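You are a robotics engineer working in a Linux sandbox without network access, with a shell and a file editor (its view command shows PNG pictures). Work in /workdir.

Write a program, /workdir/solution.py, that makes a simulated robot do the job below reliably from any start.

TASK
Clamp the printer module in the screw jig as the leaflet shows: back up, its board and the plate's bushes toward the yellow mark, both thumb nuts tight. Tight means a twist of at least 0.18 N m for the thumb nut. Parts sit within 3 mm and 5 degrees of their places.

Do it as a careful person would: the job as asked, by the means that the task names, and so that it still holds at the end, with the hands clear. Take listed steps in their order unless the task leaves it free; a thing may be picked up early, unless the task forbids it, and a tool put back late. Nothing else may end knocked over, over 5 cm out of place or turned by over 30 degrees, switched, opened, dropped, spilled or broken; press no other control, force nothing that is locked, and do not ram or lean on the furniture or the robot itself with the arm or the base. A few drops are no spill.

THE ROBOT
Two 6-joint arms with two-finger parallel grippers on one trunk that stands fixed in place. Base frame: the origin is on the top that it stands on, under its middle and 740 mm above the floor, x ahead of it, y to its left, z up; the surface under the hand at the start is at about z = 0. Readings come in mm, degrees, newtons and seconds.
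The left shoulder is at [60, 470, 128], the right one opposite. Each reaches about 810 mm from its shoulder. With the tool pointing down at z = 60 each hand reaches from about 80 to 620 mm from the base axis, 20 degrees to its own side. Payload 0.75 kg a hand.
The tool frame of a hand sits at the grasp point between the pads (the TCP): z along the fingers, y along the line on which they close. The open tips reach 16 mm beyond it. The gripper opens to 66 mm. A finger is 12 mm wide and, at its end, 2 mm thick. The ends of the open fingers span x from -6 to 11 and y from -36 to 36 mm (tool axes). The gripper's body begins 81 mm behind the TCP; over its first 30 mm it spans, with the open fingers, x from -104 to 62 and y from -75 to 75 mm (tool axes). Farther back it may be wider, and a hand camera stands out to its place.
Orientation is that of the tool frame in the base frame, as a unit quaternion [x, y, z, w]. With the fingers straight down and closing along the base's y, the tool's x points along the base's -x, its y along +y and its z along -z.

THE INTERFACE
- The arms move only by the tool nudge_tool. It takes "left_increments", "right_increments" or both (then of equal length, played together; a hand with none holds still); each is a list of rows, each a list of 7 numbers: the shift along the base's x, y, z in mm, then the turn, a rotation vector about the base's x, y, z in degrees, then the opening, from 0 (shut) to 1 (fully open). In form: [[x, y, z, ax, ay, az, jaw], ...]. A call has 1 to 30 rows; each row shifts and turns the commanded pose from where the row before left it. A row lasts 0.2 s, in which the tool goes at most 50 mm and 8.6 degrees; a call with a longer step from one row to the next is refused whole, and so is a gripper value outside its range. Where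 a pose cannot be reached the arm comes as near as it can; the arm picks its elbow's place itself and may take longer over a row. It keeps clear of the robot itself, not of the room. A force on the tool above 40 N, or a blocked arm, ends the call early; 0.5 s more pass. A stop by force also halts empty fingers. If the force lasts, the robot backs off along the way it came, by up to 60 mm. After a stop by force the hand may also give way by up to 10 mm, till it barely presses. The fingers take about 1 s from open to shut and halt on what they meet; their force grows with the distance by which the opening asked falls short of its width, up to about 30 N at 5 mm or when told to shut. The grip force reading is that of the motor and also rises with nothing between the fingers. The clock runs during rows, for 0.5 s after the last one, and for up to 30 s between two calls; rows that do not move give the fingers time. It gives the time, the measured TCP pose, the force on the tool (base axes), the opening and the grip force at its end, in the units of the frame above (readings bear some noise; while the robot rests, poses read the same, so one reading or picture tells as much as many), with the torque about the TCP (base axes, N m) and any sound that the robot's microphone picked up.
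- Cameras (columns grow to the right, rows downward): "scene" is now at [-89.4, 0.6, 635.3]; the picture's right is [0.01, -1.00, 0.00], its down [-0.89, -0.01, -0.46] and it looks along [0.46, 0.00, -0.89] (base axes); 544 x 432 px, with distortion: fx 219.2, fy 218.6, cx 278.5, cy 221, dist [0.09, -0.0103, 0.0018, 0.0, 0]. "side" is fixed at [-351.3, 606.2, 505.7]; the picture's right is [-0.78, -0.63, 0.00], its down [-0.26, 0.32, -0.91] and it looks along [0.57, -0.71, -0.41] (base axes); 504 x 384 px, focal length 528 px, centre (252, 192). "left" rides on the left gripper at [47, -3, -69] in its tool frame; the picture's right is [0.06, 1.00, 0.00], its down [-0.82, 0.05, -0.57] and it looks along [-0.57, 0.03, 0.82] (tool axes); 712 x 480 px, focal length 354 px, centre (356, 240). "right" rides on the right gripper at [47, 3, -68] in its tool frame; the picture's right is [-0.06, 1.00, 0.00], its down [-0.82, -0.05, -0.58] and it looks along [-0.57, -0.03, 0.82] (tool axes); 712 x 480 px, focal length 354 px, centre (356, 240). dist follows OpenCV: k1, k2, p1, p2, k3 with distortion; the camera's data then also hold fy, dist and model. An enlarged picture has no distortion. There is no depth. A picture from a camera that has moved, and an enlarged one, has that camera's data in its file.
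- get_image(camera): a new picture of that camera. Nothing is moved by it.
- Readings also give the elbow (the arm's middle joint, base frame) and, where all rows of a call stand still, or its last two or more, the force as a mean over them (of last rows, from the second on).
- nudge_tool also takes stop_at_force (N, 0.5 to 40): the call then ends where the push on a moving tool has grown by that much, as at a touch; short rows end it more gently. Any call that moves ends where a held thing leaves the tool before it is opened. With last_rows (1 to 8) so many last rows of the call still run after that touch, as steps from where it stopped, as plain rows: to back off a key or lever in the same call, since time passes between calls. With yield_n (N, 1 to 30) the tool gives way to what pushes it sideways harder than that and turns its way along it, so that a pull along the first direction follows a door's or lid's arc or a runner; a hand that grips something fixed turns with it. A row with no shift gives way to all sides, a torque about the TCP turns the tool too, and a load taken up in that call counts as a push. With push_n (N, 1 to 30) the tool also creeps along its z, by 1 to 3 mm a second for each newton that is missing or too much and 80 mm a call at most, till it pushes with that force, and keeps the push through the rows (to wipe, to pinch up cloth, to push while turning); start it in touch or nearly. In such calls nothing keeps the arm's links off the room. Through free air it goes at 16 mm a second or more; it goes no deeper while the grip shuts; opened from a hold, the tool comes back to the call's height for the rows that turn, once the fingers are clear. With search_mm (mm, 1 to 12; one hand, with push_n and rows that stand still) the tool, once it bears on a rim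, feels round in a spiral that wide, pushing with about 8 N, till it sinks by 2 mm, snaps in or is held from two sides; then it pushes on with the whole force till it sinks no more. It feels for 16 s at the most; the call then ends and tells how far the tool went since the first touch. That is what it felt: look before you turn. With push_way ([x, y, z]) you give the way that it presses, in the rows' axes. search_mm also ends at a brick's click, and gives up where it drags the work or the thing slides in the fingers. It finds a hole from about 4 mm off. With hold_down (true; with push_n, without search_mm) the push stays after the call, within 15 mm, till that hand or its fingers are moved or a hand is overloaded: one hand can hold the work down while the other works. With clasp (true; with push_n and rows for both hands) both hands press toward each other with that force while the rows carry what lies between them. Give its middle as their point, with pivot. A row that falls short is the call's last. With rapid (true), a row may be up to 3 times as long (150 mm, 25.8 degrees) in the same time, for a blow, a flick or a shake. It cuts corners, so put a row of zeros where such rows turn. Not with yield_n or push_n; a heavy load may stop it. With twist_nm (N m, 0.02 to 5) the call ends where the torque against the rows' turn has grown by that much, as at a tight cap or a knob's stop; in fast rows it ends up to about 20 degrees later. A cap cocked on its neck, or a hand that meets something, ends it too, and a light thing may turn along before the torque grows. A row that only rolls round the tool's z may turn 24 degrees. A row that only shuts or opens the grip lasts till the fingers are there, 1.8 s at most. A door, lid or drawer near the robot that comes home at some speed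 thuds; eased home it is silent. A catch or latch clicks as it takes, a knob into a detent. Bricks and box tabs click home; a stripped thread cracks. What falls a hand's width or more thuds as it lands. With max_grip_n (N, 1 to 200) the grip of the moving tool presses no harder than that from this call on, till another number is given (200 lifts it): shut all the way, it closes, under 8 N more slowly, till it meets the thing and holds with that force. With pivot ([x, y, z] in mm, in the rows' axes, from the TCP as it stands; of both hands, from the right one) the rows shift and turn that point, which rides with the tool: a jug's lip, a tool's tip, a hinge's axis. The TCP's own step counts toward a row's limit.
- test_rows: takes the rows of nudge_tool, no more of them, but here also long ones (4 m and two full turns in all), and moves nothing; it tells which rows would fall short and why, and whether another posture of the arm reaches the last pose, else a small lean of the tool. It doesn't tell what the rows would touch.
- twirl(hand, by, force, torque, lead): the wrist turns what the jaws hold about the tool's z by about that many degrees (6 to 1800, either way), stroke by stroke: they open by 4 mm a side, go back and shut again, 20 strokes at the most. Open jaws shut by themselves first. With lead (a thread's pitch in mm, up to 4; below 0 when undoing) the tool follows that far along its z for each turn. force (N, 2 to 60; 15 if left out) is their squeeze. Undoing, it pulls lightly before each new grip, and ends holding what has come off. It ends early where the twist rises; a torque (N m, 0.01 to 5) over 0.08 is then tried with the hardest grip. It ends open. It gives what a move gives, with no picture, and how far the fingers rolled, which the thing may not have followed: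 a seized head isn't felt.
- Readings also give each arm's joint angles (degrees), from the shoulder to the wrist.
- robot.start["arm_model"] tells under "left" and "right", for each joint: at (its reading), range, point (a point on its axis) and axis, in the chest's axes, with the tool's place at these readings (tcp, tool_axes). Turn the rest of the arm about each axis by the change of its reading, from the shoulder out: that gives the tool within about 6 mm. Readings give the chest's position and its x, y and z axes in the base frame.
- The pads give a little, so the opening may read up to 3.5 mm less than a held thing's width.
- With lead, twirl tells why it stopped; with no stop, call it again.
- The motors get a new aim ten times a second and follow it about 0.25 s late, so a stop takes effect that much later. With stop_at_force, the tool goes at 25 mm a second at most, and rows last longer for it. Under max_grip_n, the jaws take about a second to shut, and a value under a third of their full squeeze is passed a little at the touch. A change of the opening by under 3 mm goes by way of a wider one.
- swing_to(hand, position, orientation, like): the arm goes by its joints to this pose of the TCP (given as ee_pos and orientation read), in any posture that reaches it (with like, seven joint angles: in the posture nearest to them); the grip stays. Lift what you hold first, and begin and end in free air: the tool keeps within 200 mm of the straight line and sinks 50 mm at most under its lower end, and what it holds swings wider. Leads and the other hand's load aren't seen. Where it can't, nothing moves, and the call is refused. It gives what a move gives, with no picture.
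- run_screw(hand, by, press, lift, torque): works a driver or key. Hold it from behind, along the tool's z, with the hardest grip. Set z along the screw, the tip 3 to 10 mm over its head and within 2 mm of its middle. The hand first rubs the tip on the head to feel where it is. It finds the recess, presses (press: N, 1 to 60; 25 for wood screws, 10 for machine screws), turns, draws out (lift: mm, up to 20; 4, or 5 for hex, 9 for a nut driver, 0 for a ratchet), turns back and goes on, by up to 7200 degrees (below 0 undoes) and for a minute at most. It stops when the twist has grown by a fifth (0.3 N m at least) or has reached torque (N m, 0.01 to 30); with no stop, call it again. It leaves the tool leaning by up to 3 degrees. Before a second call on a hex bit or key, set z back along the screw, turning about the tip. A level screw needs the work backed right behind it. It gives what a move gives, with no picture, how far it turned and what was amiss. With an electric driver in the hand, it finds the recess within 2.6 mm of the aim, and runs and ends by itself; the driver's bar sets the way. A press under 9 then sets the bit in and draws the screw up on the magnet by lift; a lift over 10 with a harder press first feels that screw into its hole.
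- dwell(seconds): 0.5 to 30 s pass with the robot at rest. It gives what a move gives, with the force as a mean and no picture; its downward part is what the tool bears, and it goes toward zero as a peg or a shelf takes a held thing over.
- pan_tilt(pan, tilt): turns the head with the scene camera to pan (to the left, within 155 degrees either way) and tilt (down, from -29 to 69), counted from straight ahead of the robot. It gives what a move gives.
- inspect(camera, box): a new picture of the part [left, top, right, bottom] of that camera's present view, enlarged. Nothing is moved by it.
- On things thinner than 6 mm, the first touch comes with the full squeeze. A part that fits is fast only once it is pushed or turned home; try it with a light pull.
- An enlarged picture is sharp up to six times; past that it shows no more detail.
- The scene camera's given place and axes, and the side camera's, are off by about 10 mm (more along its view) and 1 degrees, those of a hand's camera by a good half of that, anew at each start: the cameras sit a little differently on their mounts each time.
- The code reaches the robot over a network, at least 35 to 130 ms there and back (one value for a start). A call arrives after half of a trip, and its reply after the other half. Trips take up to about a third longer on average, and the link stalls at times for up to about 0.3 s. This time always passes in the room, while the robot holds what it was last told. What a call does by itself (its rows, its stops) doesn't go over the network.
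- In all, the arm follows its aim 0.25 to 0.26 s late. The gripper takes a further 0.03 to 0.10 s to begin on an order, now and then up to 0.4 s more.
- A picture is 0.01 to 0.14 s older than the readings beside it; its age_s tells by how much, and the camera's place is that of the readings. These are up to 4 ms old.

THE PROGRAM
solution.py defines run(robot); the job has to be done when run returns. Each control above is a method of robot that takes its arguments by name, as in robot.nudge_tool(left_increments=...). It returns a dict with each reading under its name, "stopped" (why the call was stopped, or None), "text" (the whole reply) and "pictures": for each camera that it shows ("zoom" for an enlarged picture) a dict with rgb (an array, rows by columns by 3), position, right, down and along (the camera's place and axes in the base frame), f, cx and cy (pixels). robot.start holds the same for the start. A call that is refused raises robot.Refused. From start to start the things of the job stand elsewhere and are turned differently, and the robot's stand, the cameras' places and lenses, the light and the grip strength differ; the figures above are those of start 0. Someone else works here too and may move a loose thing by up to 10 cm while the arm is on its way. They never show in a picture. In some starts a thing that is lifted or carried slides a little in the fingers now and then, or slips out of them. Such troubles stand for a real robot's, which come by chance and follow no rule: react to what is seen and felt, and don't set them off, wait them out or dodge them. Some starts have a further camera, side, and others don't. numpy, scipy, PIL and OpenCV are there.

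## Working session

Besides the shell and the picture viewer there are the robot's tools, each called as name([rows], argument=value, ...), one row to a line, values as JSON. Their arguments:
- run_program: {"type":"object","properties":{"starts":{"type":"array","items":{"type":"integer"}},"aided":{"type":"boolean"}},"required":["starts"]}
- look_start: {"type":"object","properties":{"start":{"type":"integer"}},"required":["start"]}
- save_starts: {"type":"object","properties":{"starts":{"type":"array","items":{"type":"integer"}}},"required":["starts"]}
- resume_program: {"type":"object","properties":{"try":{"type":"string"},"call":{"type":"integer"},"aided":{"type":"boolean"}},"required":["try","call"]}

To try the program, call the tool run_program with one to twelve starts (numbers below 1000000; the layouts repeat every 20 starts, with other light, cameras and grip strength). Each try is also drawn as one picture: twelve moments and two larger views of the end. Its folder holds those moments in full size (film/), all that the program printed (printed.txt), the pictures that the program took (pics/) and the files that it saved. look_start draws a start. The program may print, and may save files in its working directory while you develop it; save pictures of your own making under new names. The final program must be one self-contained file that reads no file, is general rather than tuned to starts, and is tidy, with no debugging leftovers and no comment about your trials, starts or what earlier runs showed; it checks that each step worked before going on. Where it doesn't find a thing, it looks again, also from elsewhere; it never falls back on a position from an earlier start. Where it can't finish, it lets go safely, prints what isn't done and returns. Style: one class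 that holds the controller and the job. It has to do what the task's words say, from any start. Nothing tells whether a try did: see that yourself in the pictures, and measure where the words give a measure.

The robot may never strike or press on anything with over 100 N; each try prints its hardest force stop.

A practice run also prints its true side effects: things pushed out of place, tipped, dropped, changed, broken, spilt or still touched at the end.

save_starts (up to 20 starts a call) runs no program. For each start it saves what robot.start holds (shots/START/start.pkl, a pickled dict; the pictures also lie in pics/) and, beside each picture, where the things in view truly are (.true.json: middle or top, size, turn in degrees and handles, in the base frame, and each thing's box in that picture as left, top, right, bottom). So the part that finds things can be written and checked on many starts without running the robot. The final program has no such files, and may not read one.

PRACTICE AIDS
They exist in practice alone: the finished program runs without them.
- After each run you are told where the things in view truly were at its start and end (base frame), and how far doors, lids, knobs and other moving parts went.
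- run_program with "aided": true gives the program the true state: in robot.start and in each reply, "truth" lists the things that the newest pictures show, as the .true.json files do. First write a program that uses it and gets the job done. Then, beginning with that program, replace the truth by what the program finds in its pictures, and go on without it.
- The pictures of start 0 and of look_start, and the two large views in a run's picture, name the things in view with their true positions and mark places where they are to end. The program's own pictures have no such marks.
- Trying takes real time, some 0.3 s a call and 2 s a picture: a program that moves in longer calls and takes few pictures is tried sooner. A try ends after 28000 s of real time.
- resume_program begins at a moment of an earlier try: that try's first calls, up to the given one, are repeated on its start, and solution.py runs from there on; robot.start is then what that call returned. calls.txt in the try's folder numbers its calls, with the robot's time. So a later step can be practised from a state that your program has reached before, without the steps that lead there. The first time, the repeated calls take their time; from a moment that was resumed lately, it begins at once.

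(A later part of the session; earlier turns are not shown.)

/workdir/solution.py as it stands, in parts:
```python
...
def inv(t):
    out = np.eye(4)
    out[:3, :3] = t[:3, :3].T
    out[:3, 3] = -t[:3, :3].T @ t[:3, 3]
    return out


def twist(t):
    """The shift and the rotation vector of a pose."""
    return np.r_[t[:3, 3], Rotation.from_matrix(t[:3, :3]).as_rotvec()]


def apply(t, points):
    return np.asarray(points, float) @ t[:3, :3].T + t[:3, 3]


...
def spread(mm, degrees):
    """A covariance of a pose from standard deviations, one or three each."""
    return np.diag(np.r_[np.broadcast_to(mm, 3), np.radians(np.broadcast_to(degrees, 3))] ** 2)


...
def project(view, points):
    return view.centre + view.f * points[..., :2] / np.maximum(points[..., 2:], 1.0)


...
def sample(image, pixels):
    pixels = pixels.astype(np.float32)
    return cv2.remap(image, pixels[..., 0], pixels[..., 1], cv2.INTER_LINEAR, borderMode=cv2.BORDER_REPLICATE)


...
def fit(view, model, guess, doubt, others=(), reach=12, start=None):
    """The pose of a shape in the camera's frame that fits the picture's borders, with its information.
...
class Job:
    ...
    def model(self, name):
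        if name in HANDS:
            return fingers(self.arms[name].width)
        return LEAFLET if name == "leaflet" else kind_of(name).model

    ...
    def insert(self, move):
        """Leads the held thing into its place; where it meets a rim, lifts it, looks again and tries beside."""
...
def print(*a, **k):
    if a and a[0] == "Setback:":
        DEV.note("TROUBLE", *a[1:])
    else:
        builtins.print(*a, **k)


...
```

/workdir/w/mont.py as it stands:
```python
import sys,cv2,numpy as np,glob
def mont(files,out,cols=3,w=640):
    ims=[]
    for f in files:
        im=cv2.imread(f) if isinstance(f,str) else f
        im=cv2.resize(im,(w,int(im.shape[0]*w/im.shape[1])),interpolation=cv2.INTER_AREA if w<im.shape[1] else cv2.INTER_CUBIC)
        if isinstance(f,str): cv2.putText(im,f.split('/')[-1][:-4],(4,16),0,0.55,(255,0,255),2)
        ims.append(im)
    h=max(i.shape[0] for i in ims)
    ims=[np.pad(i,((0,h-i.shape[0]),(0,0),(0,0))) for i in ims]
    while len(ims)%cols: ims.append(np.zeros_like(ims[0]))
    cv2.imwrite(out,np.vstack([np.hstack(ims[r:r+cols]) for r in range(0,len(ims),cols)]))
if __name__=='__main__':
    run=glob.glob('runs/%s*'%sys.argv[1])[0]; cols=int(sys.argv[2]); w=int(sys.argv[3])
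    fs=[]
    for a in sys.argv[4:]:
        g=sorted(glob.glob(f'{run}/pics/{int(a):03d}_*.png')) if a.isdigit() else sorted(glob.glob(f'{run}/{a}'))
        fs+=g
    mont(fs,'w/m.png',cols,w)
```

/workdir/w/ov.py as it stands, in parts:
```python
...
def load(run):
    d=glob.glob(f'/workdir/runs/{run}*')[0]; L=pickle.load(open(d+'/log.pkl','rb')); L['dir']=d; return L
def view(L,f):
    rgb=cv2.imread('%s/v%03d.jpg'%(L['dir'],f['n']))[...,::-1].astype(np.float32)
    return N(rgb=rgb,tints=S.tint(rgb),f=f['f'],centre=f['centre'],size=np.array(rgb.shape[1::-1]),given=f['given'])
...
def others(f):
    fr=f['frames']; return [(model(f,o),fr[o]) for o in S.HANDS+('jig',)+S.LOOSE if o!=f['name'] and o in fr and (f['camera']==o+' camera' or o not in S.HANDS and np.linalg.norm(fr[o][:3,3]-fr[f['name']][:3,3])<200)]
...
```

View /workdir/w/m.png

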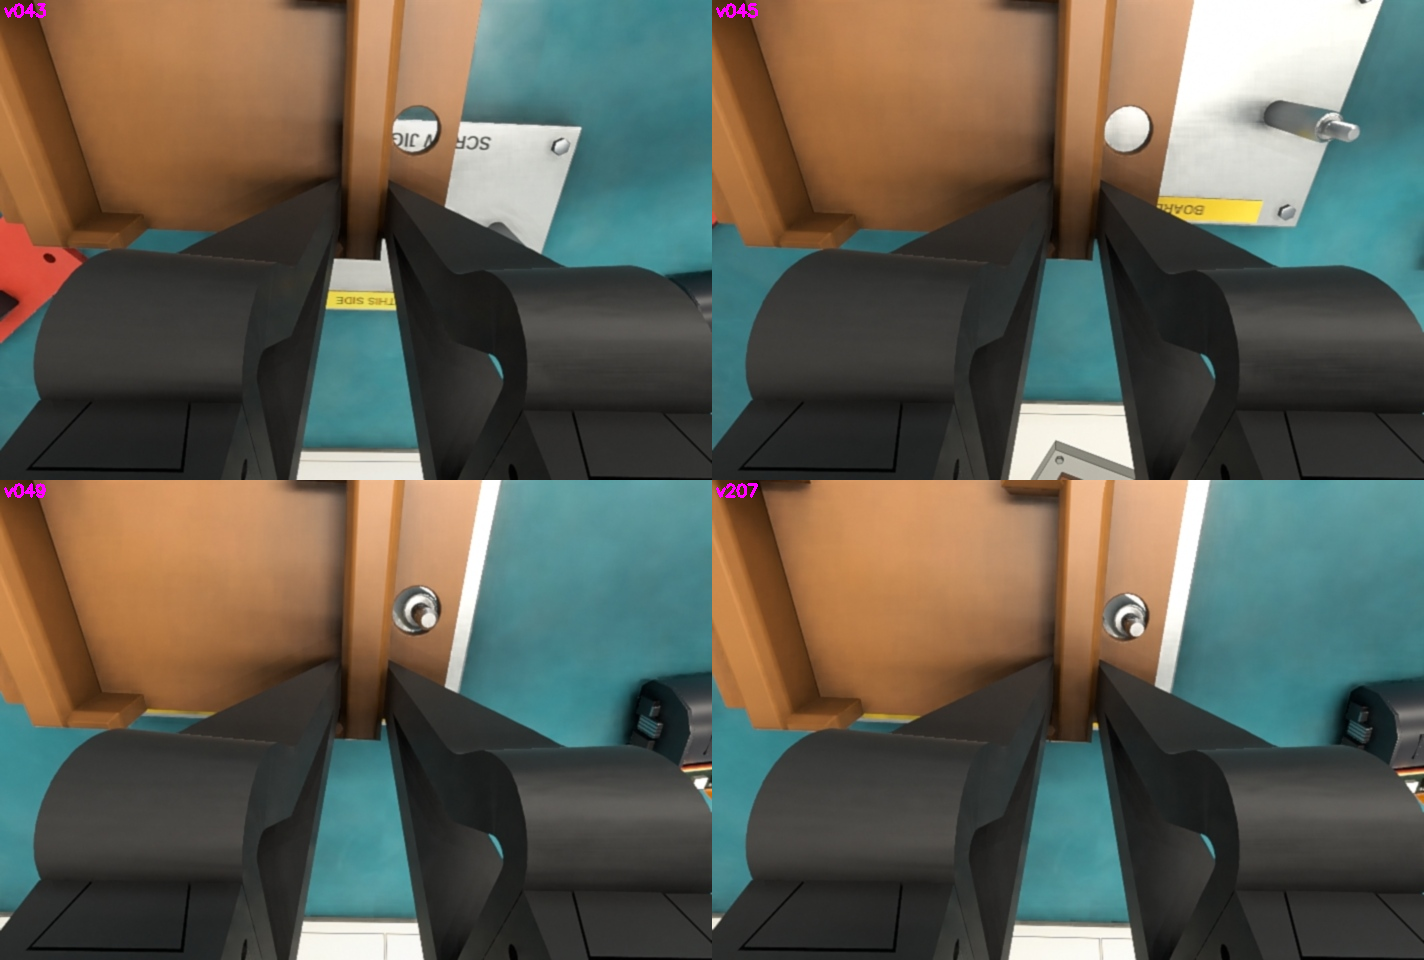

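```bash
cd /workdir; cat > w/stat.py <<'EOF'
import sys,glob; sys.path.insert(0,'.'); sys.path.insert(0,'w')
import solution as S, numpy as np, ov
np.set_printoptions(precision=2,suppress=True,linewidth=200)
DEG=np.array([1,1,1,57.3,57.3,57.3])
for run in sys.argv[1:]:
    L=ov.load(run); seen=set()
    for f in L['fits']:
        if f['camera']=='scene camera' or f['name'] not in('jig','nest') or (f['n'],f['name']) in seen: continue
        if f['parent'].get('nest')=='jig': break
        seen.add((f['n'],f['name']))
        if len(seen)>13: break
        v=ov.view(L,f); m=ov.model(f,f['name']); o=ov.others(f); d=S.spread(5,4)
        r=S.fit(v,m,f['seen'].at,d,o,reach=6)
        if not r.count: continue
        tr=[t['tilt'] for t in f['truth'] or () if t['name'].endswith('nest')]
        print(run[-7:],f['n'],f['name'],'H' if f['parent']['nest'] in S.HANDS else 'T','%.2f->%.2f'%(f['seen'].support,r.support),'d',(S.twist(S.inv(f['guess'])@r.at)*DEG)[3:],'sd',(np.sqrt(np.diag(np.linalg.inv(r.info+np.linalg.inv(d))))*DEG)[3:],'prior',(np.sqrt(np.diag(f['doubt']))*DEG)[3:],tr)
EOF
python3 w/stat.py 017_start22 017_start39 017_start20 017_start23 017_start30 017_start45
```

```text
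start22 27 nest T 0.95->0.96 d [-2.46  1.71 -0.19] sd [1.13 0.85 0.25] prior [3.72 3.4  3.68] [0]
start22 29 nest T 0.93->0.91 d [-1.33 -1.34  0.15] sd [0.61 0.55 0.17] prior [0.92 0.82 0.4 ] [0]
start22 31 nest T 0.92->0.99 d [-0.78 -1.26  0.12] sd [0.45 0.49 0.17] prior [0.49 0.44 0.26] [0]
start22 38 nest H 0.88->0.87 d [-1.59 -0.39 -0.05] sd [0.79 0.31 0.16] prior [1.59 1.58 1.57] [0]
start22 43 nest H 0.79->0.80 d [-1.04 -0.01 -0.19] sd [0.96 0.41 0.18] prior [0.82 0.52 0.46] [2]
start22 43 jig H 0.86->0.91 d [ 0.89 -0.84  0.34] sd [0.8  0.67 0.32] prior [0.58 0.71 0.59] [2]
start22 45 nest H 0.94->0.93 d [-0.47 -0.01  0.01] sd [0.68 0.29 0.16] prior [0.75 0.51 0.46] [2]
start22 45 jig H 0.84->0.96 d [ 0.39 -1.4  -0.29] sd [0.48 0.65 0.37] prior [0.44 0.44 0.34] [2]
start22 47 nest H 0.98->0.97 d [-0.46 -0.03  0.01] sd [0.77 0.32 0.18] prior [0.66 0.49 0.45] [3]
start22 49 nest H 0.92->0.95 d [-0.18  0.05 -0.05] sd [0.71 0.26 0.16] prior [0.65 0.5  0.46] [3]
start22 49 jig H 1.00->1.00 d [ 0.01  0.09 -0.01] sd [3.78 3.88 1.31] prior [0.37 0.45 0.38] [3]
start22 67 nest H 0.81->0.97 d [0.37 1.98 0.11] sd [0.68 0.27 0.2 ] prior [0.63 0.48 0.46] [2]
start39 24 nest T 0.98->0.98 d [-1.71  2.09 -0.99] sd [0.92 0.88 0.2 ] prior [3.27 3.81 3.68] [0]
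start39 26 nest T 0.97->0.97 d [-0.23  0.07 -0.15] sd [0.55 0.48 0.15] prior [0.76 0.75 0.33] [0]
start39 28 nest T 0.93->0.92 d [0.01 0.07 0.15] sd [0.59 0.42 0.19] prior [0.42 0.38 0.25] [0]
start39 34 nest H 0.79->0.78 d [1.34 0.46 0.01] sd [1.12 0.37 0.2 ] prior [1.59 1.58 1.57] [0]
start39 39 nest H 0.79->0.77 d [ 0.72 -0.09  0.24] sd [1.31 0.32 0.2 ] prior [1.06 0.53 0.48] [1]
start39 39 jig H 0.95->0.95 d [-0.01  0.18 -0.16] sd [2.57 2.27 1.89] prior [0.52 0.67 0.61] [1]
start39 41 nest H 0.80->0.81 d [ 0.45 -0.01  0.12] sd [1.27 0.34 0.21] prior [0.94 0.49 0.46] [1]
start39 41 jig H 0.99->0.98 d [ 0.05 -0.5  -0.1 ] sd [0.75 1.72 0.4 ] prior [0.47 0.44 0.5 ] [1]
start39 43 nest H 0.78->0.77 d [ 0.63 -0.11  0.03] sd [1.19 0.33 0.2 ] prior [0.87 0.5  0.46] [1]
start39 43 jig H 1.00->1.00 d [ 0.03 -0.06  0.09] sd [3.86 3.94 1.06] prior [0.35 0.43 0.32] [1]
start39 47 nest H 0.80->0.78 d [ 0.38 -0.07  0.03] sd [1.17 0.32 0.19] prior [0.82 0.49 0.46] [1]
start39 47 jig H 1.00->1.00 d [0.04 0.   0.17] sd [3.82 3.91 1.2 ] prior [0.35 0.41 0.28] [1]
start39 63 nest H 0.76->0.79 d [0.62 0.63 0.36] sd [1.09 0.3  0.21] prior [0.79 0.49 0.46] [1]
start20 24 nest T 0.95->0.97 d [ 3.73  1.15 -0.17] sd [1.19 0.94 0.29] prior [4.3  2.59 3.68] [0]
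start20 26 nest T 0.95->0.98 d [ 0.96  1.94 -0.11] sd [0.46 0.44 0.13] prior [0.98 0.8  0.35] [0]
start20 28 nest T 1.00->0.99 d [ 0.69  0.64 -0.12] sd [0.68 0.31 0.13] prior [0.42 0.37 0.25] [0]
start20 34 nest H 0.93->0.94 d [ 1.42 -0.1  -0.42] sd [0.62 0.27 0.16] prior [1.6  1.58 1.57] [0]
start20 39 nest H 0.89->0.89 d [-0.1   0.14  0.05] sd [0.58 0.28 0.17] prior [0.72 0.51 0.46] [2]
start20 39 jig H 0.92->0.92 d [ 0.09 -0.1   0.47] sd [0.74 1.34 0.41] prior [0.52 0.58 0.57] [2]
start20 41 nest H 0.93->0.92 d [ 0.11  0.03 -0.03] sd [0.62 0.28 0.18] prior [0.62 0.49 0.45] [2]
start20 41 jig H 0.95->0.95 d [-0.06  0.24  0.01] sd [0.47 0.37 0.14] prior [0.4  0.51 0.4 ] [2]
start20 43 nest H 0.96->0.95 d [0.08 0.06 0.05] sd [0.58 0.27 0.16] prior [0.6  0.48 0.46] [1]
start20 45 nest H 0.93->0.94 d [-0.1   0.   -0.02] sd [0.58 0.27 0.17] prior [0.59 0.48 0.45] [1]
start20 45 jig H 0.88->1.00 d [ 0.03 -0.01  0.06] sd [3.78 3.87 1.35] prior [0.33 0.33 0.28] [1]
start23 24 nest T 0.99->0.98 d [ 0.7  -0.92  1.89] sd [0.91 0.88 0.2 ] prior [4.34 2.54 3.68] [0]
start23 26 nest T 0.95->0.95 d [ 0.42 -0.34  0.12] sd [0.51 0.47 0.15] prior [0.76 0.7  0.31] [0]
start23 28 nest T 0.95->0.94 d [-0.73 -0.68 -0.1 ] sd [0.81 0.35 0.14] prior [0.43 0.36 0.24] [0]
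start23 36 nest H 0.77->0.80 d [-0.3   0.01  0.23] sd [2.3  0.78 0.56] prior [1.6  1.57 1.57] [0]
start23 41 nest H 0.85->0.83 d [ 0.21 -0.42 -0.15] sd [2.02 0.66 0.5 ] prior [1.42 0.74 0.57] [1]
start23 41 jig H 0.99->0.94 d [ 0.14  0.58 -0.01] sd [0.87 0.53 0.41] prior [0.49 0.61 0.54] [1]
start23 43 nest H 0.87->0.86 d [ 0.53 -0.47  0.18] sd [2.04 0.62 0.49] prior [1.3  0.63 0.54] [1]
start23 43 jig H 1.00->0.99 d [ 0.24  0.87 -0.22] sd [0.44 0.67 0.32] prior [0.39 0.37 0.33] [1]
start23 45 nest H 0.92->0.88 d [ 0.22 -0.17  0.04] sd [2.19 0.7  0.52] prior [1.24 0.61 0.53] [1]
start23 47 nest H 0.94->0.89 d [-0.08 -0.32  0.07] sd [2.43 0.79 0.56] prior [1.19 0.59 0.52] [1]
start23 47 jig H 1.00->1.00 d [ 0.02 -0.08  0.02] sd [3.84 3.93 1.14] prior [0.34 0.4  0.35] [1]
start30 24 nest T 0.95->0.93 d [ 4.82  1.15 -3.79] sd [1.15 0.94 0.24] prior [2.83 4.17 3.67] [0]
start30 26 nest T 0.92->0.93 d [ 1.31  0.77 -0.49] sd [0.62 0.49 0.18] prior [1.04 0.81 0.38] [0]
start30 28 nest T 0.94->0.93 d [ 0.24  0.59 -0.4 ] sd [0.54 0.35 0.17] prior [0.54 0.46 0.26] [0]
start30 34 nest H 0.95->0.94 d [-0.74  0.59 -0.43] sd [0.55 0.28 0.18] prior [1.6  1.59 1.57] [0]
start30 39 nest H 0.93->0.93 d [-0.19 -0.03 -0.13] sd [0.51 0.31 0.18] prior [0.65 0.51 0.47] [1]
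start30 39 jig H 1.00->0.97 d [0.21 1.13 0.18] sd [1.36 0.95 0.75] prior [0.54 0.67 0.52] [1]
start30 41 nest H 0.94->0.94 d [-0.32  0.   -0.09] sd [0.51 0.31 0.2 ] prior [0.58 0.5  0.46] [1]
start30 41 jig H 0.88->0.89 d [0.12 0.   0.02] sd [0.44 0.4  0.13] prior [0.48 0.4  0.37] [1]
start30 43 nest H 0.96->0.95 d [-0.06 -0.06 -0.02] sd [0.49 0.3  0.19] prior [0.57 0.5  0.46] [1]
start30 45 nest H 0.97->0.98 d [-0.1   0.06 -0.05] sd [0.51 0.37 0.22] prior [0.55 0.5  0.46] [1]
start30 45 jig H 1.00->1.00 d [-0.02 -0.01 -0.06] sd [3.72 3.82 1.52] prior [0.38 0.35 0.26] [1]
start45 24 nest T 0.94->0.93 d [ 0.68 -0.28 -2.26] sd [0.96 0.83 0.21] prior [4.37 2.51 3.67] [0]
start45 26 nest T 0.95->0.94 d [-0.54  0.74 -0.16] sd [0.53 0.45 0.13] prior [0.76 0.73 0.33] [0]
start45 28 nest T 0.95->0.95 d [-0.34  0.33  0.22] sd [0.71 0.36 0.18] prior [0.42 0.37 0.24] [0]
start45 34 nest H 0.82->0.82 d [0.52 0.62 0.45] sd [2.38 0.67 0.71] prior [1.6  1.58 1.57] [0]
start45 39 nest H 0.68->0.79 d [-0.33 -0.75 -0.23] sd [1.75 0.73 0.54] prior [1.4  0.67 0.6 ] [1]
start45 39 jig H 0.95->0.95 d [ 0.03  0.09 -0.29] sd [0.94 1.62 0.45] prior [0.51 0.56 0.54] [1]
start45 41 nest H 0.84->0.83 d [ 0.7   0.13 -0.08] sd [1.89 0.66 0.55] prior [1.87 0.79 0.66] [1]
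start45 41 jig H 0.84->0.85 d [0.21 0.7  0.08] sd [0.93 0.97 0.41] prior [0.41 0.49 0.36] [1]
start45 43 nest H 0.84->0.84 d [ 0.28 -0.32  0.16] sd [2.16 0.74 0.57] prior [1.46 0.65 0.59] [1]
start45 46 nest H 0.84->0.82 d [ 0.17 -0.33  0.12] sd [2.08 0.69 0.55] prior [1.34 0.62 0.56] [1]
start45 46 jig H 1.00->1.00 d [ 0.02 -0.02  0.05] sd [3.81 3.9  1.23] prior [0.4  0.41 0.36] [1]
```

```bash
cd /workdir; awk '/blocked/{f=1} {a[NR]=$0} f&&!n{n=NR} END{for(i=n-26;i<n+22;i++) print a[i]}' runs/017_start24/notes.txt | cut -c1-200
```

```text
[70|111]     step r 61.5 left [ 0.84 -0.3   1.3   0.21 -0.19  0.  ] lag [-0.22 -0.49 -0.78  0.18  0.16 -0.3 ] F [-9.3, -13.0, -3.4]
[71|111]   see nest r sup 0.95 n 136 sur 0.34 [ 0.05  0.18 -0.23 -0.06 -0.03 -0.07] 
[71|111]   see jig r sup 1.0 n 186 sur 1.38 [-0.66  0.7  -0.5  -0.19 -0.58  0.05] 
[71|111]   true [('nest', [313.0, -12.0, 91.0], -91.0, 1)] est [311.93 -20.57  76.75] off [-79.55  -2.06  64.76  -0.15  -0.08  -0.12]
[72|114]     step r 79.6 left [-0.82  0.38  1.05  0.31  0.06 -0.12] lag [-0.18 -2.61  0.16  0.04 -0.22 -0.22] F [10.0, 12.1, -0.5]
[73|114]   see nest r sup 0.85 n 117 sur 0.2 [ 0.02 -0.02 -0.02  0.06 -0.13 -0.02] 
[73|114]   see+ nest r sup 0.88 n 121 sur 0.25 [ 0.14  0.26 -0.65 -0.03 -0.46 -0.06] 
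[73|114]   see jig r sup 0.0 n 0 sur 0.0 [0. 0. 0. 0. 0. 0.] BAD
[73|114]   true [('nest', [317.0, -91.0, 92.0], -90.0, 1)] est [ 314.22 -100.65   76.73] off [ 0.5   0.71 64.7   0.09 -0.41  0.11]
[74|116]     step r 22.6 left [-0.55  1.48  0.13  0.29 -0.05 -0.04] lag [-0.07 -0.4   0.1   0.37 -0.4  -0.18] F [0.4, 0.9, 3.5]
[75|116]   see nest r sup 0.91 n 123 sur 0.37 [-0.05  0.12 -0.1   0.21  0.04 -0.11] 
[75|116]   see+ nest r sup 0.89 n 119 sur 0.14 [-0.03  0.04 -0.17  0.63  0.02 -0.02] 
[75|116]   see jig r sup 0.0 n 0 sur 2.88 [ 0.63  0.71 -2.87  0.41  0.83  0.03] BAD
[75|116]   true [('nest', [318.0, -92.0, 69.0], -90.0, 1)] est [ 314.08 -101.67   54.14] off [ 1.51  0.58 42.11  0.1  -0.24 -0.05]
[76|117]     trim [ 0.    0.39 -0.4  -0.  ] -> [-1.77  1.55 42.73  0.22  0.56 -0.09] -1.11 [3.2, 2.5, -0.4]
[77|118]     trim [ 0.   -0.    0.18 -0.  ] -> [-0.76  0.89 42.71  0.1   0.33 -0.08] -1.0 [-0.1, -0.2, -2.3]
[78|120]     dip  [0.52 0.   0.   0.  ] -> [-1.15  1.18 40.93  0.1   0.33 -0.08] 0.31 [0.5, 0.6, 2.3]
[79|121]     dip  [0.51 0.   0.   0.  ] -> [-1.32  0.98 36.56 -0.24  0.1  -0.06] 0.22 [-0.4, -0.2, 3.5]
[80|123]     dip  [0.39 0.   0.   0.  ] -> [-1.45  1.   33.56 -0.36 -0.01 -0.05] 0.27 [-3.5, -4.5, 3.3]
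[81|124]     step r 6.5 left [-2.31 -1.38 -3.29 -0.22  0.1   0.16] lag [ 0.36 -0.14  0.83 -0.21 -0.74  0.03] F [5.8, 4.4, 12.7]
[82|125]     step r 10.0 left [-3.25 -1.35 -5.57 -0.34  0.79  0.03] lag [ 0.24  0.05  0.64  0.17 -0.44 -0.41] F [5.7, 3.6, 13.1]
[83|127]     dip  [0.51 0.   0.   0.  ] -> [-1.43  3.49 26.46  0.79  0.34 -0.03] 0.92 [-6.5, -8.9, 8.0]
[84|128]     dip  [0.51 0.   0.   0.  ] -> [-1.32  3.45 22.82  0.33  0.11 -0.02] 0.83 [-4.7, -5.4, 9.1]
[85|130]     dip  [0.51 0.   0.   0.  ] -> [-1.05  3.18 19.95 -0.02 -0.23 -0.  ] 0.85 [-6.9, -8.1, 10.2]
[86|131]     dip  [0.51 0.   0.   0.  ] -> [-1.06  2.5  18.32 -0.48 -0.57  0.13] 0.9 [-7.6, -7.9, 11.2]
[87|132]     dip  [0.51 0.   0.   0.  ] -> [-0.93  2.36 17.91 -0.83 -0.79  0.25] 1.11 [-7.3, -9.6, 12.9]
[87|132] blocked [-0.93  2.36 17.91 -0.83 -0.79  0.25]
[89|135]     step r 24.4 left [-0.41 -0.76 -0.14  0.11 -0.13 -0.17] lag [ 0.19 -2.73 -0.41 -0.14 -0.09  0.4 ] F [-0.1, 0.7, -7.0]
[90|135]   see nest r sup 0.13 n 17 sur 0.2 [-0.08 -0.02  0.01 -0.01 -0.1   0.03] BAD
[90|135]   see+ nest r sup 0.18 n 34 sur 2.76 [ 2.03 -5.29 -2.07 -7.15 -4.77  2.13] BAD
[90|135]   see nest r sup 0.13 n 17 sur 0.2 [-0.08 -0.02  0.01 -0.01 -0.1   0.03] BAD
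[90|135]   see+ nest r sup 0.25 n 39 sur 2.27 [ 3.53 -5.49 -3.35 -5.77 -2.49  5.45] BAD
[90|135] TROUBLE the nest is not in the hand as it should be
[91|138]     step r 20.0 left [-0.74 -0.48 -1.03 -0.22  0.36  0.06] lag [ 0.16 -2.38 -0.88 -0.04  0.4   0.24] F [0.5, -0.7, -7.3]
[92|139]     step r 11.1 left [-0.69 -0.84 -0.1   0.01  0.13  0.03] lag [ 0.11 -2.63 -0.6   0.06  0.22  0.2 ] F [0.2, -1.0, -6.9]
[94|144]     step r 178.4 left [-0.58 -0.02  0.89  0.02  0.07 -0.14] lag [ 0.22 -0.33 -0.83 -0.07  0.37 -0.09] F [-3.8, -14.3, -4.6]
[95|146]     step r 60.9 left [ 0.33 -0.19  0.17  0.17  0.05 -0.04] lag [ 0.13 -0.43  0.25  0.02 -0.45  0.2 ] F [0.7, 3.1, 3.0]
[96|148]     step r 5.7 left [0.08 0.12 0.51 0.33 0.06 0.11] lag [-0.24 -0.58  0.41  0.35 -0.68 -0.01] F [-0.1, 2.0, 3.3]
[97|149]     step r 5.2 left [-0.9   0.48  3.45  0.17 -0.11  0.1 ] lag [-0.03 -0.71  0.05  0.16 -0.07 -0.12] F [0.1, 4.9, 2.0]
[98|150]     step r 2.5 left [-0.2  -0.2   1.29  0.16  0.21  0.07] lag [ 0.12 -0.57  0.24  0.11 -0.32 -0.01] F [0.8, 2.3, 2.9]
[99|151]     step r 4.4 left [ 0.11 -0.4  -2.62  0.08  0.11 -0.17] lag [-0.27 -0.23  0.47  0.36 -0.82 -0.14] F [0.2, 4.4, 12.2]
[100|152]     dip  [0.52 0.   0.   0.  ] -> [ 0.11  0.33  4.54 -0.17 -0.19  0.17] 0.57 [-3.1, -13.5, 7.1]
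[101|154]     dip  [0.52 0.   0.   0.  ] -> [ 0.12  0.43  4.54 -0.17 -0.19  0.17] 1.08 [-2.6, -10.8, 11.0]
[103|157] grip right 32 -> 32.4 0.1
[104|158]     step r 20.0 left [ 0.33 -0.73 -0.89  0.01 -0.14  0.06] lag [ 0.08 -2.73 -0.45 -0.03 -0.01 -0.17] F [0.6, 0.7, -5.6]
[105|160]     step r 61.5 left [-0.67  0.04 -0.8  -0.16  0.18 -0.11] lag [ 0.1  -2.51 -0.76  0.11  0.32 -0.09] F [0.3, 0.2, -6.8]
[107|166]     step r 393.0 left [ 0.46  0.73 -1.76 -0.2   0.01 -0.08] lag [ 0.05 -1.55 -0.58  0.01 -0.01  0.53] F [0.6, 0.4, -6.1]
[110|167] FIND nest True [150.35 -48.42  -0.  ] tilt 0 4 [(0.99, 110), (0.99, 110), (0.99, 110)] 5.0s true [('nest', [151.0, -40.0, 11.0], 3.0, 0)]
```

```bash
cd /workdir; python3 w/mont.py 017_start24 2 712 v069.jpg v071.jpg v075.jpg v090.jpg 2>&1 | tail -5; grep -n "PLAN\|\[6[4-9]|" runs/017_start24/notes.txt | head -16 | cut -c1-200
```

```text
17:[23|31] PLAN nest [251.46 210.11  -0.01] left cost 0.0 grasp [43.7 -3.4 25. ] [-0.  1. -0.] to None [150. -51.   0.] 27.4s
42:[49|76] PLAN nest [148.34 -49.4    0.  ] right cost 2.45 grasp [43.7  21.25 25.56] [-0.   -0.99  0.1 ] to jig [ 0.  0. 12.] 0.8s
56:[64|100]   see nest r sup 0.83 n 119 sur 0.7 [ 1.    0.11 -0.39  0.11  0.12  0.16] 
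57:[64|100]   see+ nest r sup 0.86 n 123 sur 0.87 [ 1.27  0.67 -1.77  0.26 -0.44  0.24] 
58:[65|102]     step r 20.0 left [-0.26 -0.01  1.16 -0.    0.02  0.12] lag [ 0.04 -2.59 -0.94  0.05  0.47 -0.27] F [0.3, 0.4, -6.9]
59:[66|104]     step r 45.4 left [-0.24  0.41  0.47  0.01  0.03  0.17] lag [ 0.08 -2.49 -1.05  0.07  0.48 -0.32] F [0.9, 0.0, -7.6]
60:[68|109]     step r 99.2 left [-0.7   0.55  1.96  0.14 -0.03 -0.11] lag [-0.08 -2.49 -0.08  0.21 -0.02  0.4 ] F [7.0, 12.2, -0.7]
61:[69|109]   see nest r sup 0.88 n 127 sur 0.55 [ 0.07  0.01 -0.43  0.18 -0.03  0.23] 
62:[69|109]   see+ nest r sup 0.89 n 127 sur 0.36 [ 0.16  0.27 -0.97  0.01 -0.29  0.17] 
63:[69|109]   see jig r sup 0.93 n 89 sur 1.99 [-13.87  -6.31   1.73   0.11   0.36   1.68] 
64:[69|109]   true [('nest', [266.0, -47.0, 98.0], -92.0, 1)] est [264.24 -57.18  82.8 ] off [-43.63 -48.64  70.78  -0.02  -0.62  -1.38]
117:[115|167] PLAN nest [150.4  -48.39  -0.  ] right cost 2.45 grasp [-43.7  -21.25  25.56] [-0.    0.99  0.1 ] to jig [ 0.  0. 12.] 1.2s
135:[136|198] PLAN nest [ 105.6  -114.69    0.01] right cost 2.69 grasp [-43.7 -21.6  26. ] [-0.  1. -0.] to jig [ 0.  0. 12.] 0.8s
198:[183|274] PLAN module [435.58 122.05  -0.  ] left cost 2.39 grasp [-2.28  2.3  25.2 ] [-0.94  0.   -0.34] to jig [ 0.   0.  16.5] 1.6s
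250:[223|334] PLAN module [312.63 -97.56  16.33] right cost 0.01 grasp [-3.4  2.3 25. ] [ 1. -0. -0.] to jig [ 0.   0.  16.5] 0.4s
310:[269|399] PLAN plate [ 190.49 -250.61   -0.  ] right cost 0.27 grasp [ 0.   3.4 26. ] [-0. -1. -0.] to jig [ 0.   0.  49.5] 0.6s
```

View /workdir/w/m.png

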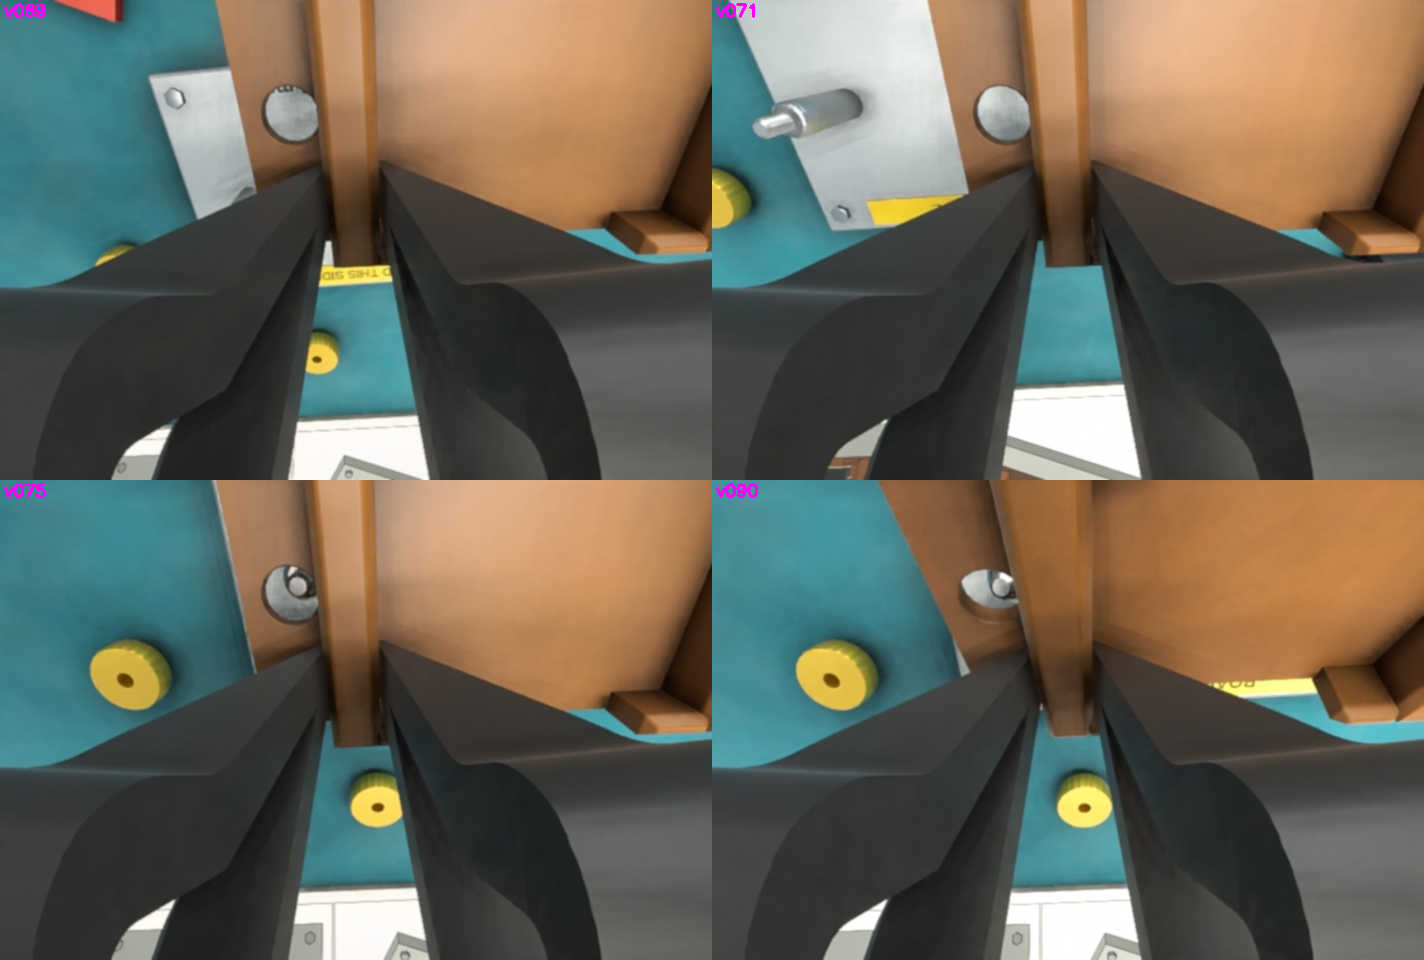

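```bash
cd /workdir; cat > w/hole.py <<'EOF'
import sys,glob,pickle; sys.path.insert(0,'.'); sys.path.insert(0,'w')
import solution as S, numpy as np, ov, cv2
from mont import mont
cases=[]
for d in sorted(glob.glob('runs/017_*'))+sorted(glob.glob('runs/016_*')):
    L=ov.load(d[5:]+'') if False else dict(pickle.load(open(d+'/log.pkl','rb')),dir=d); seen=set(); k=0
    for f in L['fits']:
        if f['name']!='jig' or f['parent'].get('nest') not in S.HANDS or f['n'] in seen: continue
        fr=f['frames']; rel=S.inv(fr['jig'])@fr['nest']
        if np.hypot(*rel[:2,3])>6 or rel[2,3]>64: continue
        seen.add(f['n']); k+=1
        if k>2: break
        cases.append((d,dict(f,seen=None),ov.view(L,f).rgb.astype(np.uint8)))
pickle.dump(cases,open('w/holes.pkl','wb'))
ims=[]
for d,f,rgb in cases:
    v=S.SimpleNamespace(f=f['f'],centre=f['centre']); fr=f['frames']
    s=min((S.apply(fr['jig'],(58*s,0,62)) for s in (-1,1)),key=lambda p:abs(p[0]))
    c=S.project(v,s); im=cv2.resize(cv2.getRectSubPix(rgb[...,::-1].copy(),(70,70),tuple(c)),None,fx=3,fy=3,interpolation=cv2.INTER_CUBIC)
    cv2.drawMarker(im,(105,105),(0,0,255),0,8); cv2.putText(im,d[5:].replace('_start',' ')+' %d'%f['n'],(3,14),0,0.5,(255,0,255),1); ims.append(im)
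print(len(ims)); mont(ims,'w/m.png',7,210)
EOF
python3 w/hole.py
```

```text
29
```

View /workdir/w/m.png

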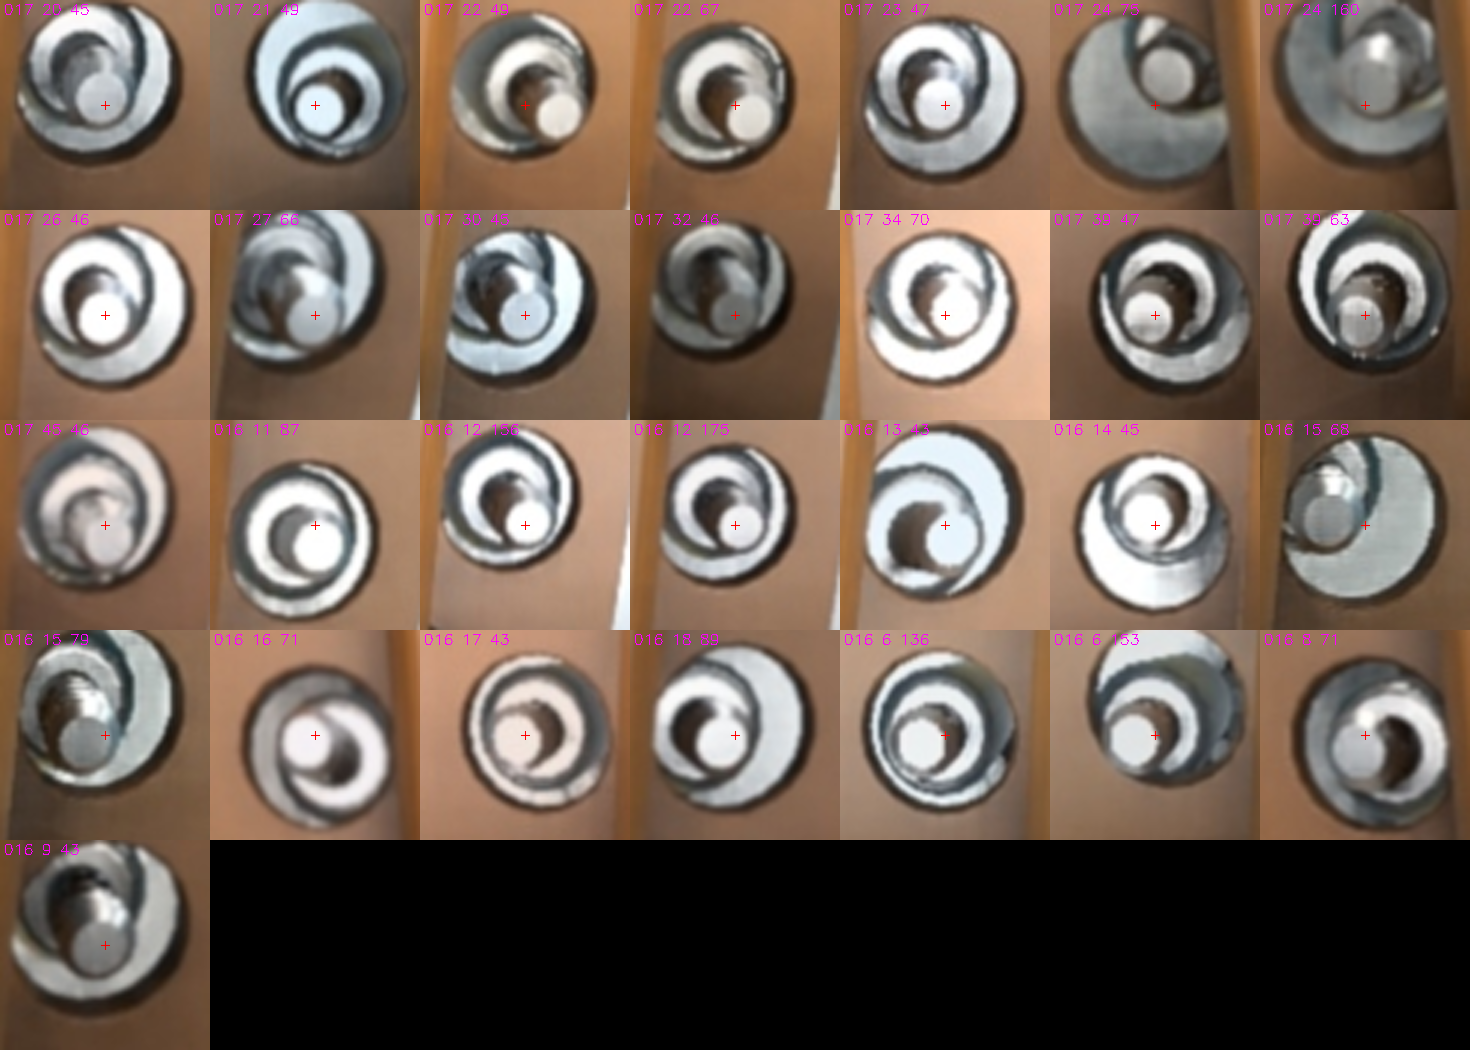

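```bash
cd /workdir; cat > w/hole2.py <<'EOF'
import sys,glob,pickle; sys.path.insert(0,'.'); sys.path.insert(0,'w')
import solution as S, numpy as np, cv2
from solution import *
from mont import mont
def flat_top(view, at, centre, radius):
    steps = np.arange(-5.6, 5.7, 0.2)
    shifts = np.array([(x, y, 0) for x in steps for y in steps])
    ring = np.array([(np.cos(a), np.sin(a), 0) for a in np.arange(24) * np.pi / 12])
    core, inside, outside = [sample(view.rgb, project(view, apply(at, centre + shifts[:, None] + r * ring))) for r in (radius / 3, radius - 0.55, radius + 0.55)]
    tone = core.mean(1, keepdims=True)
    uneven = np.linalg.norm(np.concatenate([core, inside], 1) - tone, axis=2).mean(1)
    border = np.minimum(np.linalg.norm(outside - inside, axis=2), CAP).mean(1)
    score = border / (uneven + K)
    best = score.argmax()
    rival = score[np.linalg.norm(shifts - shifts[best], axis=1) > 1.5].max()
    return shifts[best], score[best], rival
CAP=float(sys.argv[1]); K=float(sys.argv[2]); R=float(sys.argv[3])
ims=[]
for d,f,rgb in pickle.load(open('w/holes.pkl','rb')):
    v=S.SimpleNamespace(f=f['f'],centre=f['centre'],rgb=rgb.astype(np.float32)); fr=f['frames']
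    p=min((np.array((58*s,0,62.)) for s in (-1,1)),key=lambda p:abs(S.apply(fr['jig'],p)[0]))
    sh,sc,rv=flat_top(v,fr['jig'],p,R)
    c=S.project(v,S.apply(fr['jig'],p)); im=cv2.resize(cv2.getRectSubPix(rgb[...,::-1].copy(),(70,70),tuple(c)),None,fx=3,fy=3,interpolation=cv2.INTER_CUBIC)
    for a in np.arange(16)*np.pi/8:
        q=(S.project(v,S.apply(fr['jig'],p+sh+R*np.array([np.cos(a),np.sin(a),0])))-c)*3+104.5
        cv2.circle(im,tuple(np.round(q).astype(int).tolist()),1,(0,0,255),-1)
    cv2.putText(im,'%.1f/%.1f %.1f %.1f'%(sc,rv,sh[0],sh[1]),(3,14),0,0.5,(255,0,255),1); ims.append(im)
    print('%.1f/%.1f'%(sc,rv),end=' ')
mont(ims,'w/m.png',8,180)
EOF
python3 w/hole2.py 60 8 2.5
```

```text
1.7/1.5 1.3/1.2 1.3/1.2 1.2/1.2 1.2/1.1 1.9/1.6 1.9/1.9 1.6/1.2 1.9/1.6 1.4/1.3 2.2/1.9 1.6/1.1 1.3/1.1 1.4/1.3 2.3/1.4 1.5/1.4 1.9/1.5 1.2/1.2 1.6/1.2 1.5/1.3 2.7/2.4 2.5/1.8 1.3/1.3 1.5/1.2 1.1/1.0 1.4/1.0 1.9/1.5 1.3/1.1 1.9/1.4 
```

View /workdir/w/m.png

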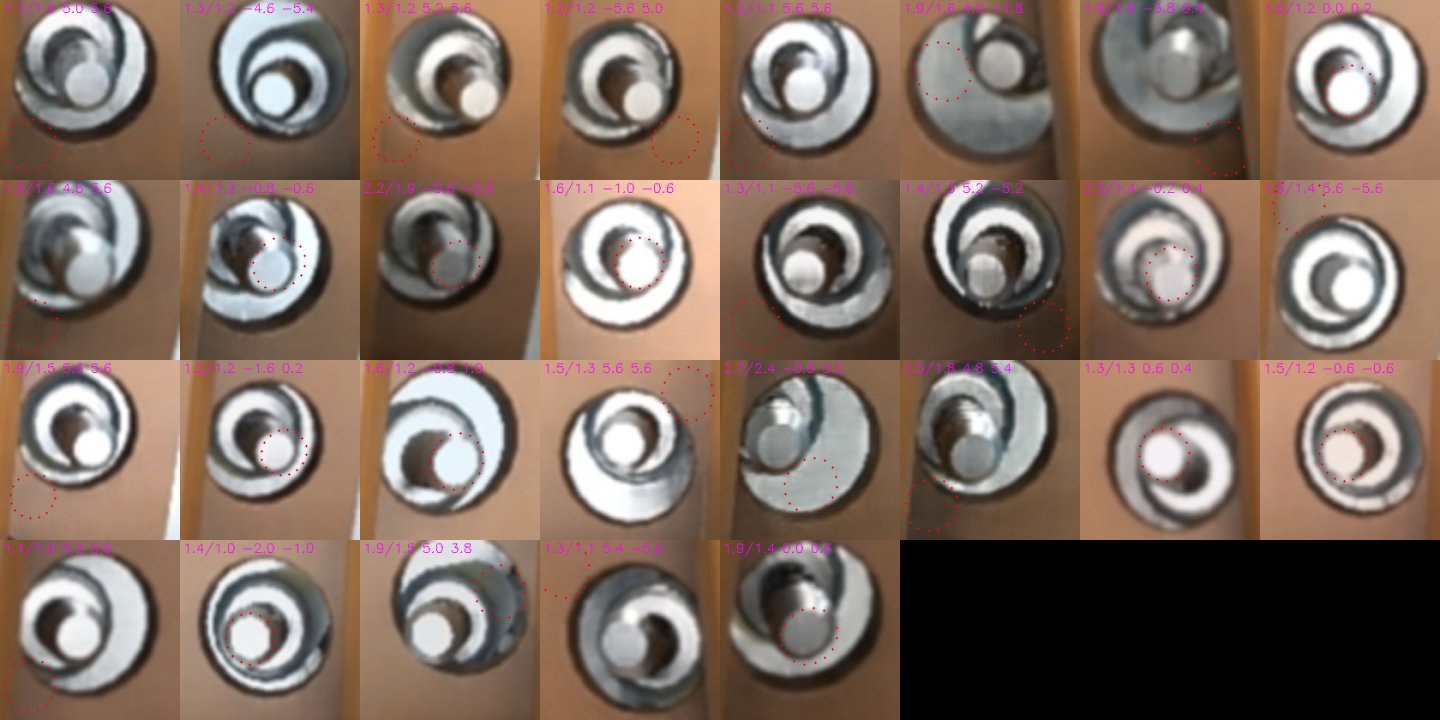

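```bash
cd /workdir; for a in "60 8 2.1" "60 8 1.9" "40 8 2.0" "60 15 2.0" "60 8 2.0"; do python3 w/hole2.py $a; echo; done
```

```text
2.6/1.9 4.9/1.4 4.0/1.5 4.1/1.9 2.3/1.5 2.5/2.0 2.4/2.2 6.4/1.6 2.3/1.9 3.5/2.1 3.2/2.0 6.0/1.4 1.6/1.4 1.7/1.5 3.7/1.6 6.1/2.1 5.3/1.9 4.2/1.5 5.3/1.6 6.6/3.8 2.8/2.7 2.4/2.4 4.6/1.5 5.5/1.5 4.4/1.8 5.9/1.3 5.8/2.0 2.7/1.8 2.5/1.6 
3.0/2.0 6.1/1.7 4.2/1.8 4.3/2.3 2.5/2.0 2.7/2.4 2.9/2.2 6.8/1.9 2.5/2.1 4.1/2.2 3.5/2.4 6.0/1.7 1.7/1.5 1.9/1.6 4.2/1.8 6.7/2.1 6.5/2.2 4.4/2.2 5.9/1.9 6.9/4.3 3.1/2.8 2.8/2.6 5.9/1.6 6.3/1.6 4.5/2.7 6.3/1.6 6.2/2.2 3.1/2.1 2.9/1.9 
1.9/1.6 3.8/1.2 2.7/1.2 2.8/1.5 1.6/1.2 1.9/1.6 1.9/1.8 4.4/1.5 2.1/1.4 2.6/1.5 2.6/1.6 4.1/1.1 1.3/1.1 1.3/1.2 2.8/1.3 4.4/1.7 4.0/1.6 2.8/1.3 3.8/1.3 4.6/3.0 2.1/2.0 1.9/1.8 3.6/1.1 4.1/1.2 3.1/1.6 4.1/1.3 4.0/1.6 1.9/1.5 1.9/1.3 
2.1/1.2 3.4/1.2 2.7/1.4 2.8/1.7 1.9/1.3 2.2/1.6 1.8/1.6 3.7/1.2 1.6/1.5 2.6/1.7 2.3/1.6 3.5/1.0 1.2/1.0 1.5/1.1 2.6/1.2 3.7/1.4 3.5/1.5 2.8/1.5 3.3/1.4 3.8/2.5 2.1/1.9 2.0/1.5 3.3/1.3 3.6/1.0 2.9/1.7 3.6/1.0 3.6/1.6 2.1/1.6 2.0/1.4 
2.8/2.0 5.8/1.5 4.0/1.6 4.2/2.1 2.4/1.7 2.9/2.2 2.5/2.3 6.6/1.8 2.5/2.0 3.8/2.2 3.5/2.2 6.1/1.6 1.7/1.5 1.8/1.5 4.0/1.7 6.5/2.1 6.0/2.0 4.3/1.8 5.6/1.7 6.8/4.2 3.0/2.8 2.7/2.4 5.4/1.6 6.1/1.6 4.5/2.4 6.2/1.5 6.1/2.1 2.8/2.0 2.7/1.7 
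```

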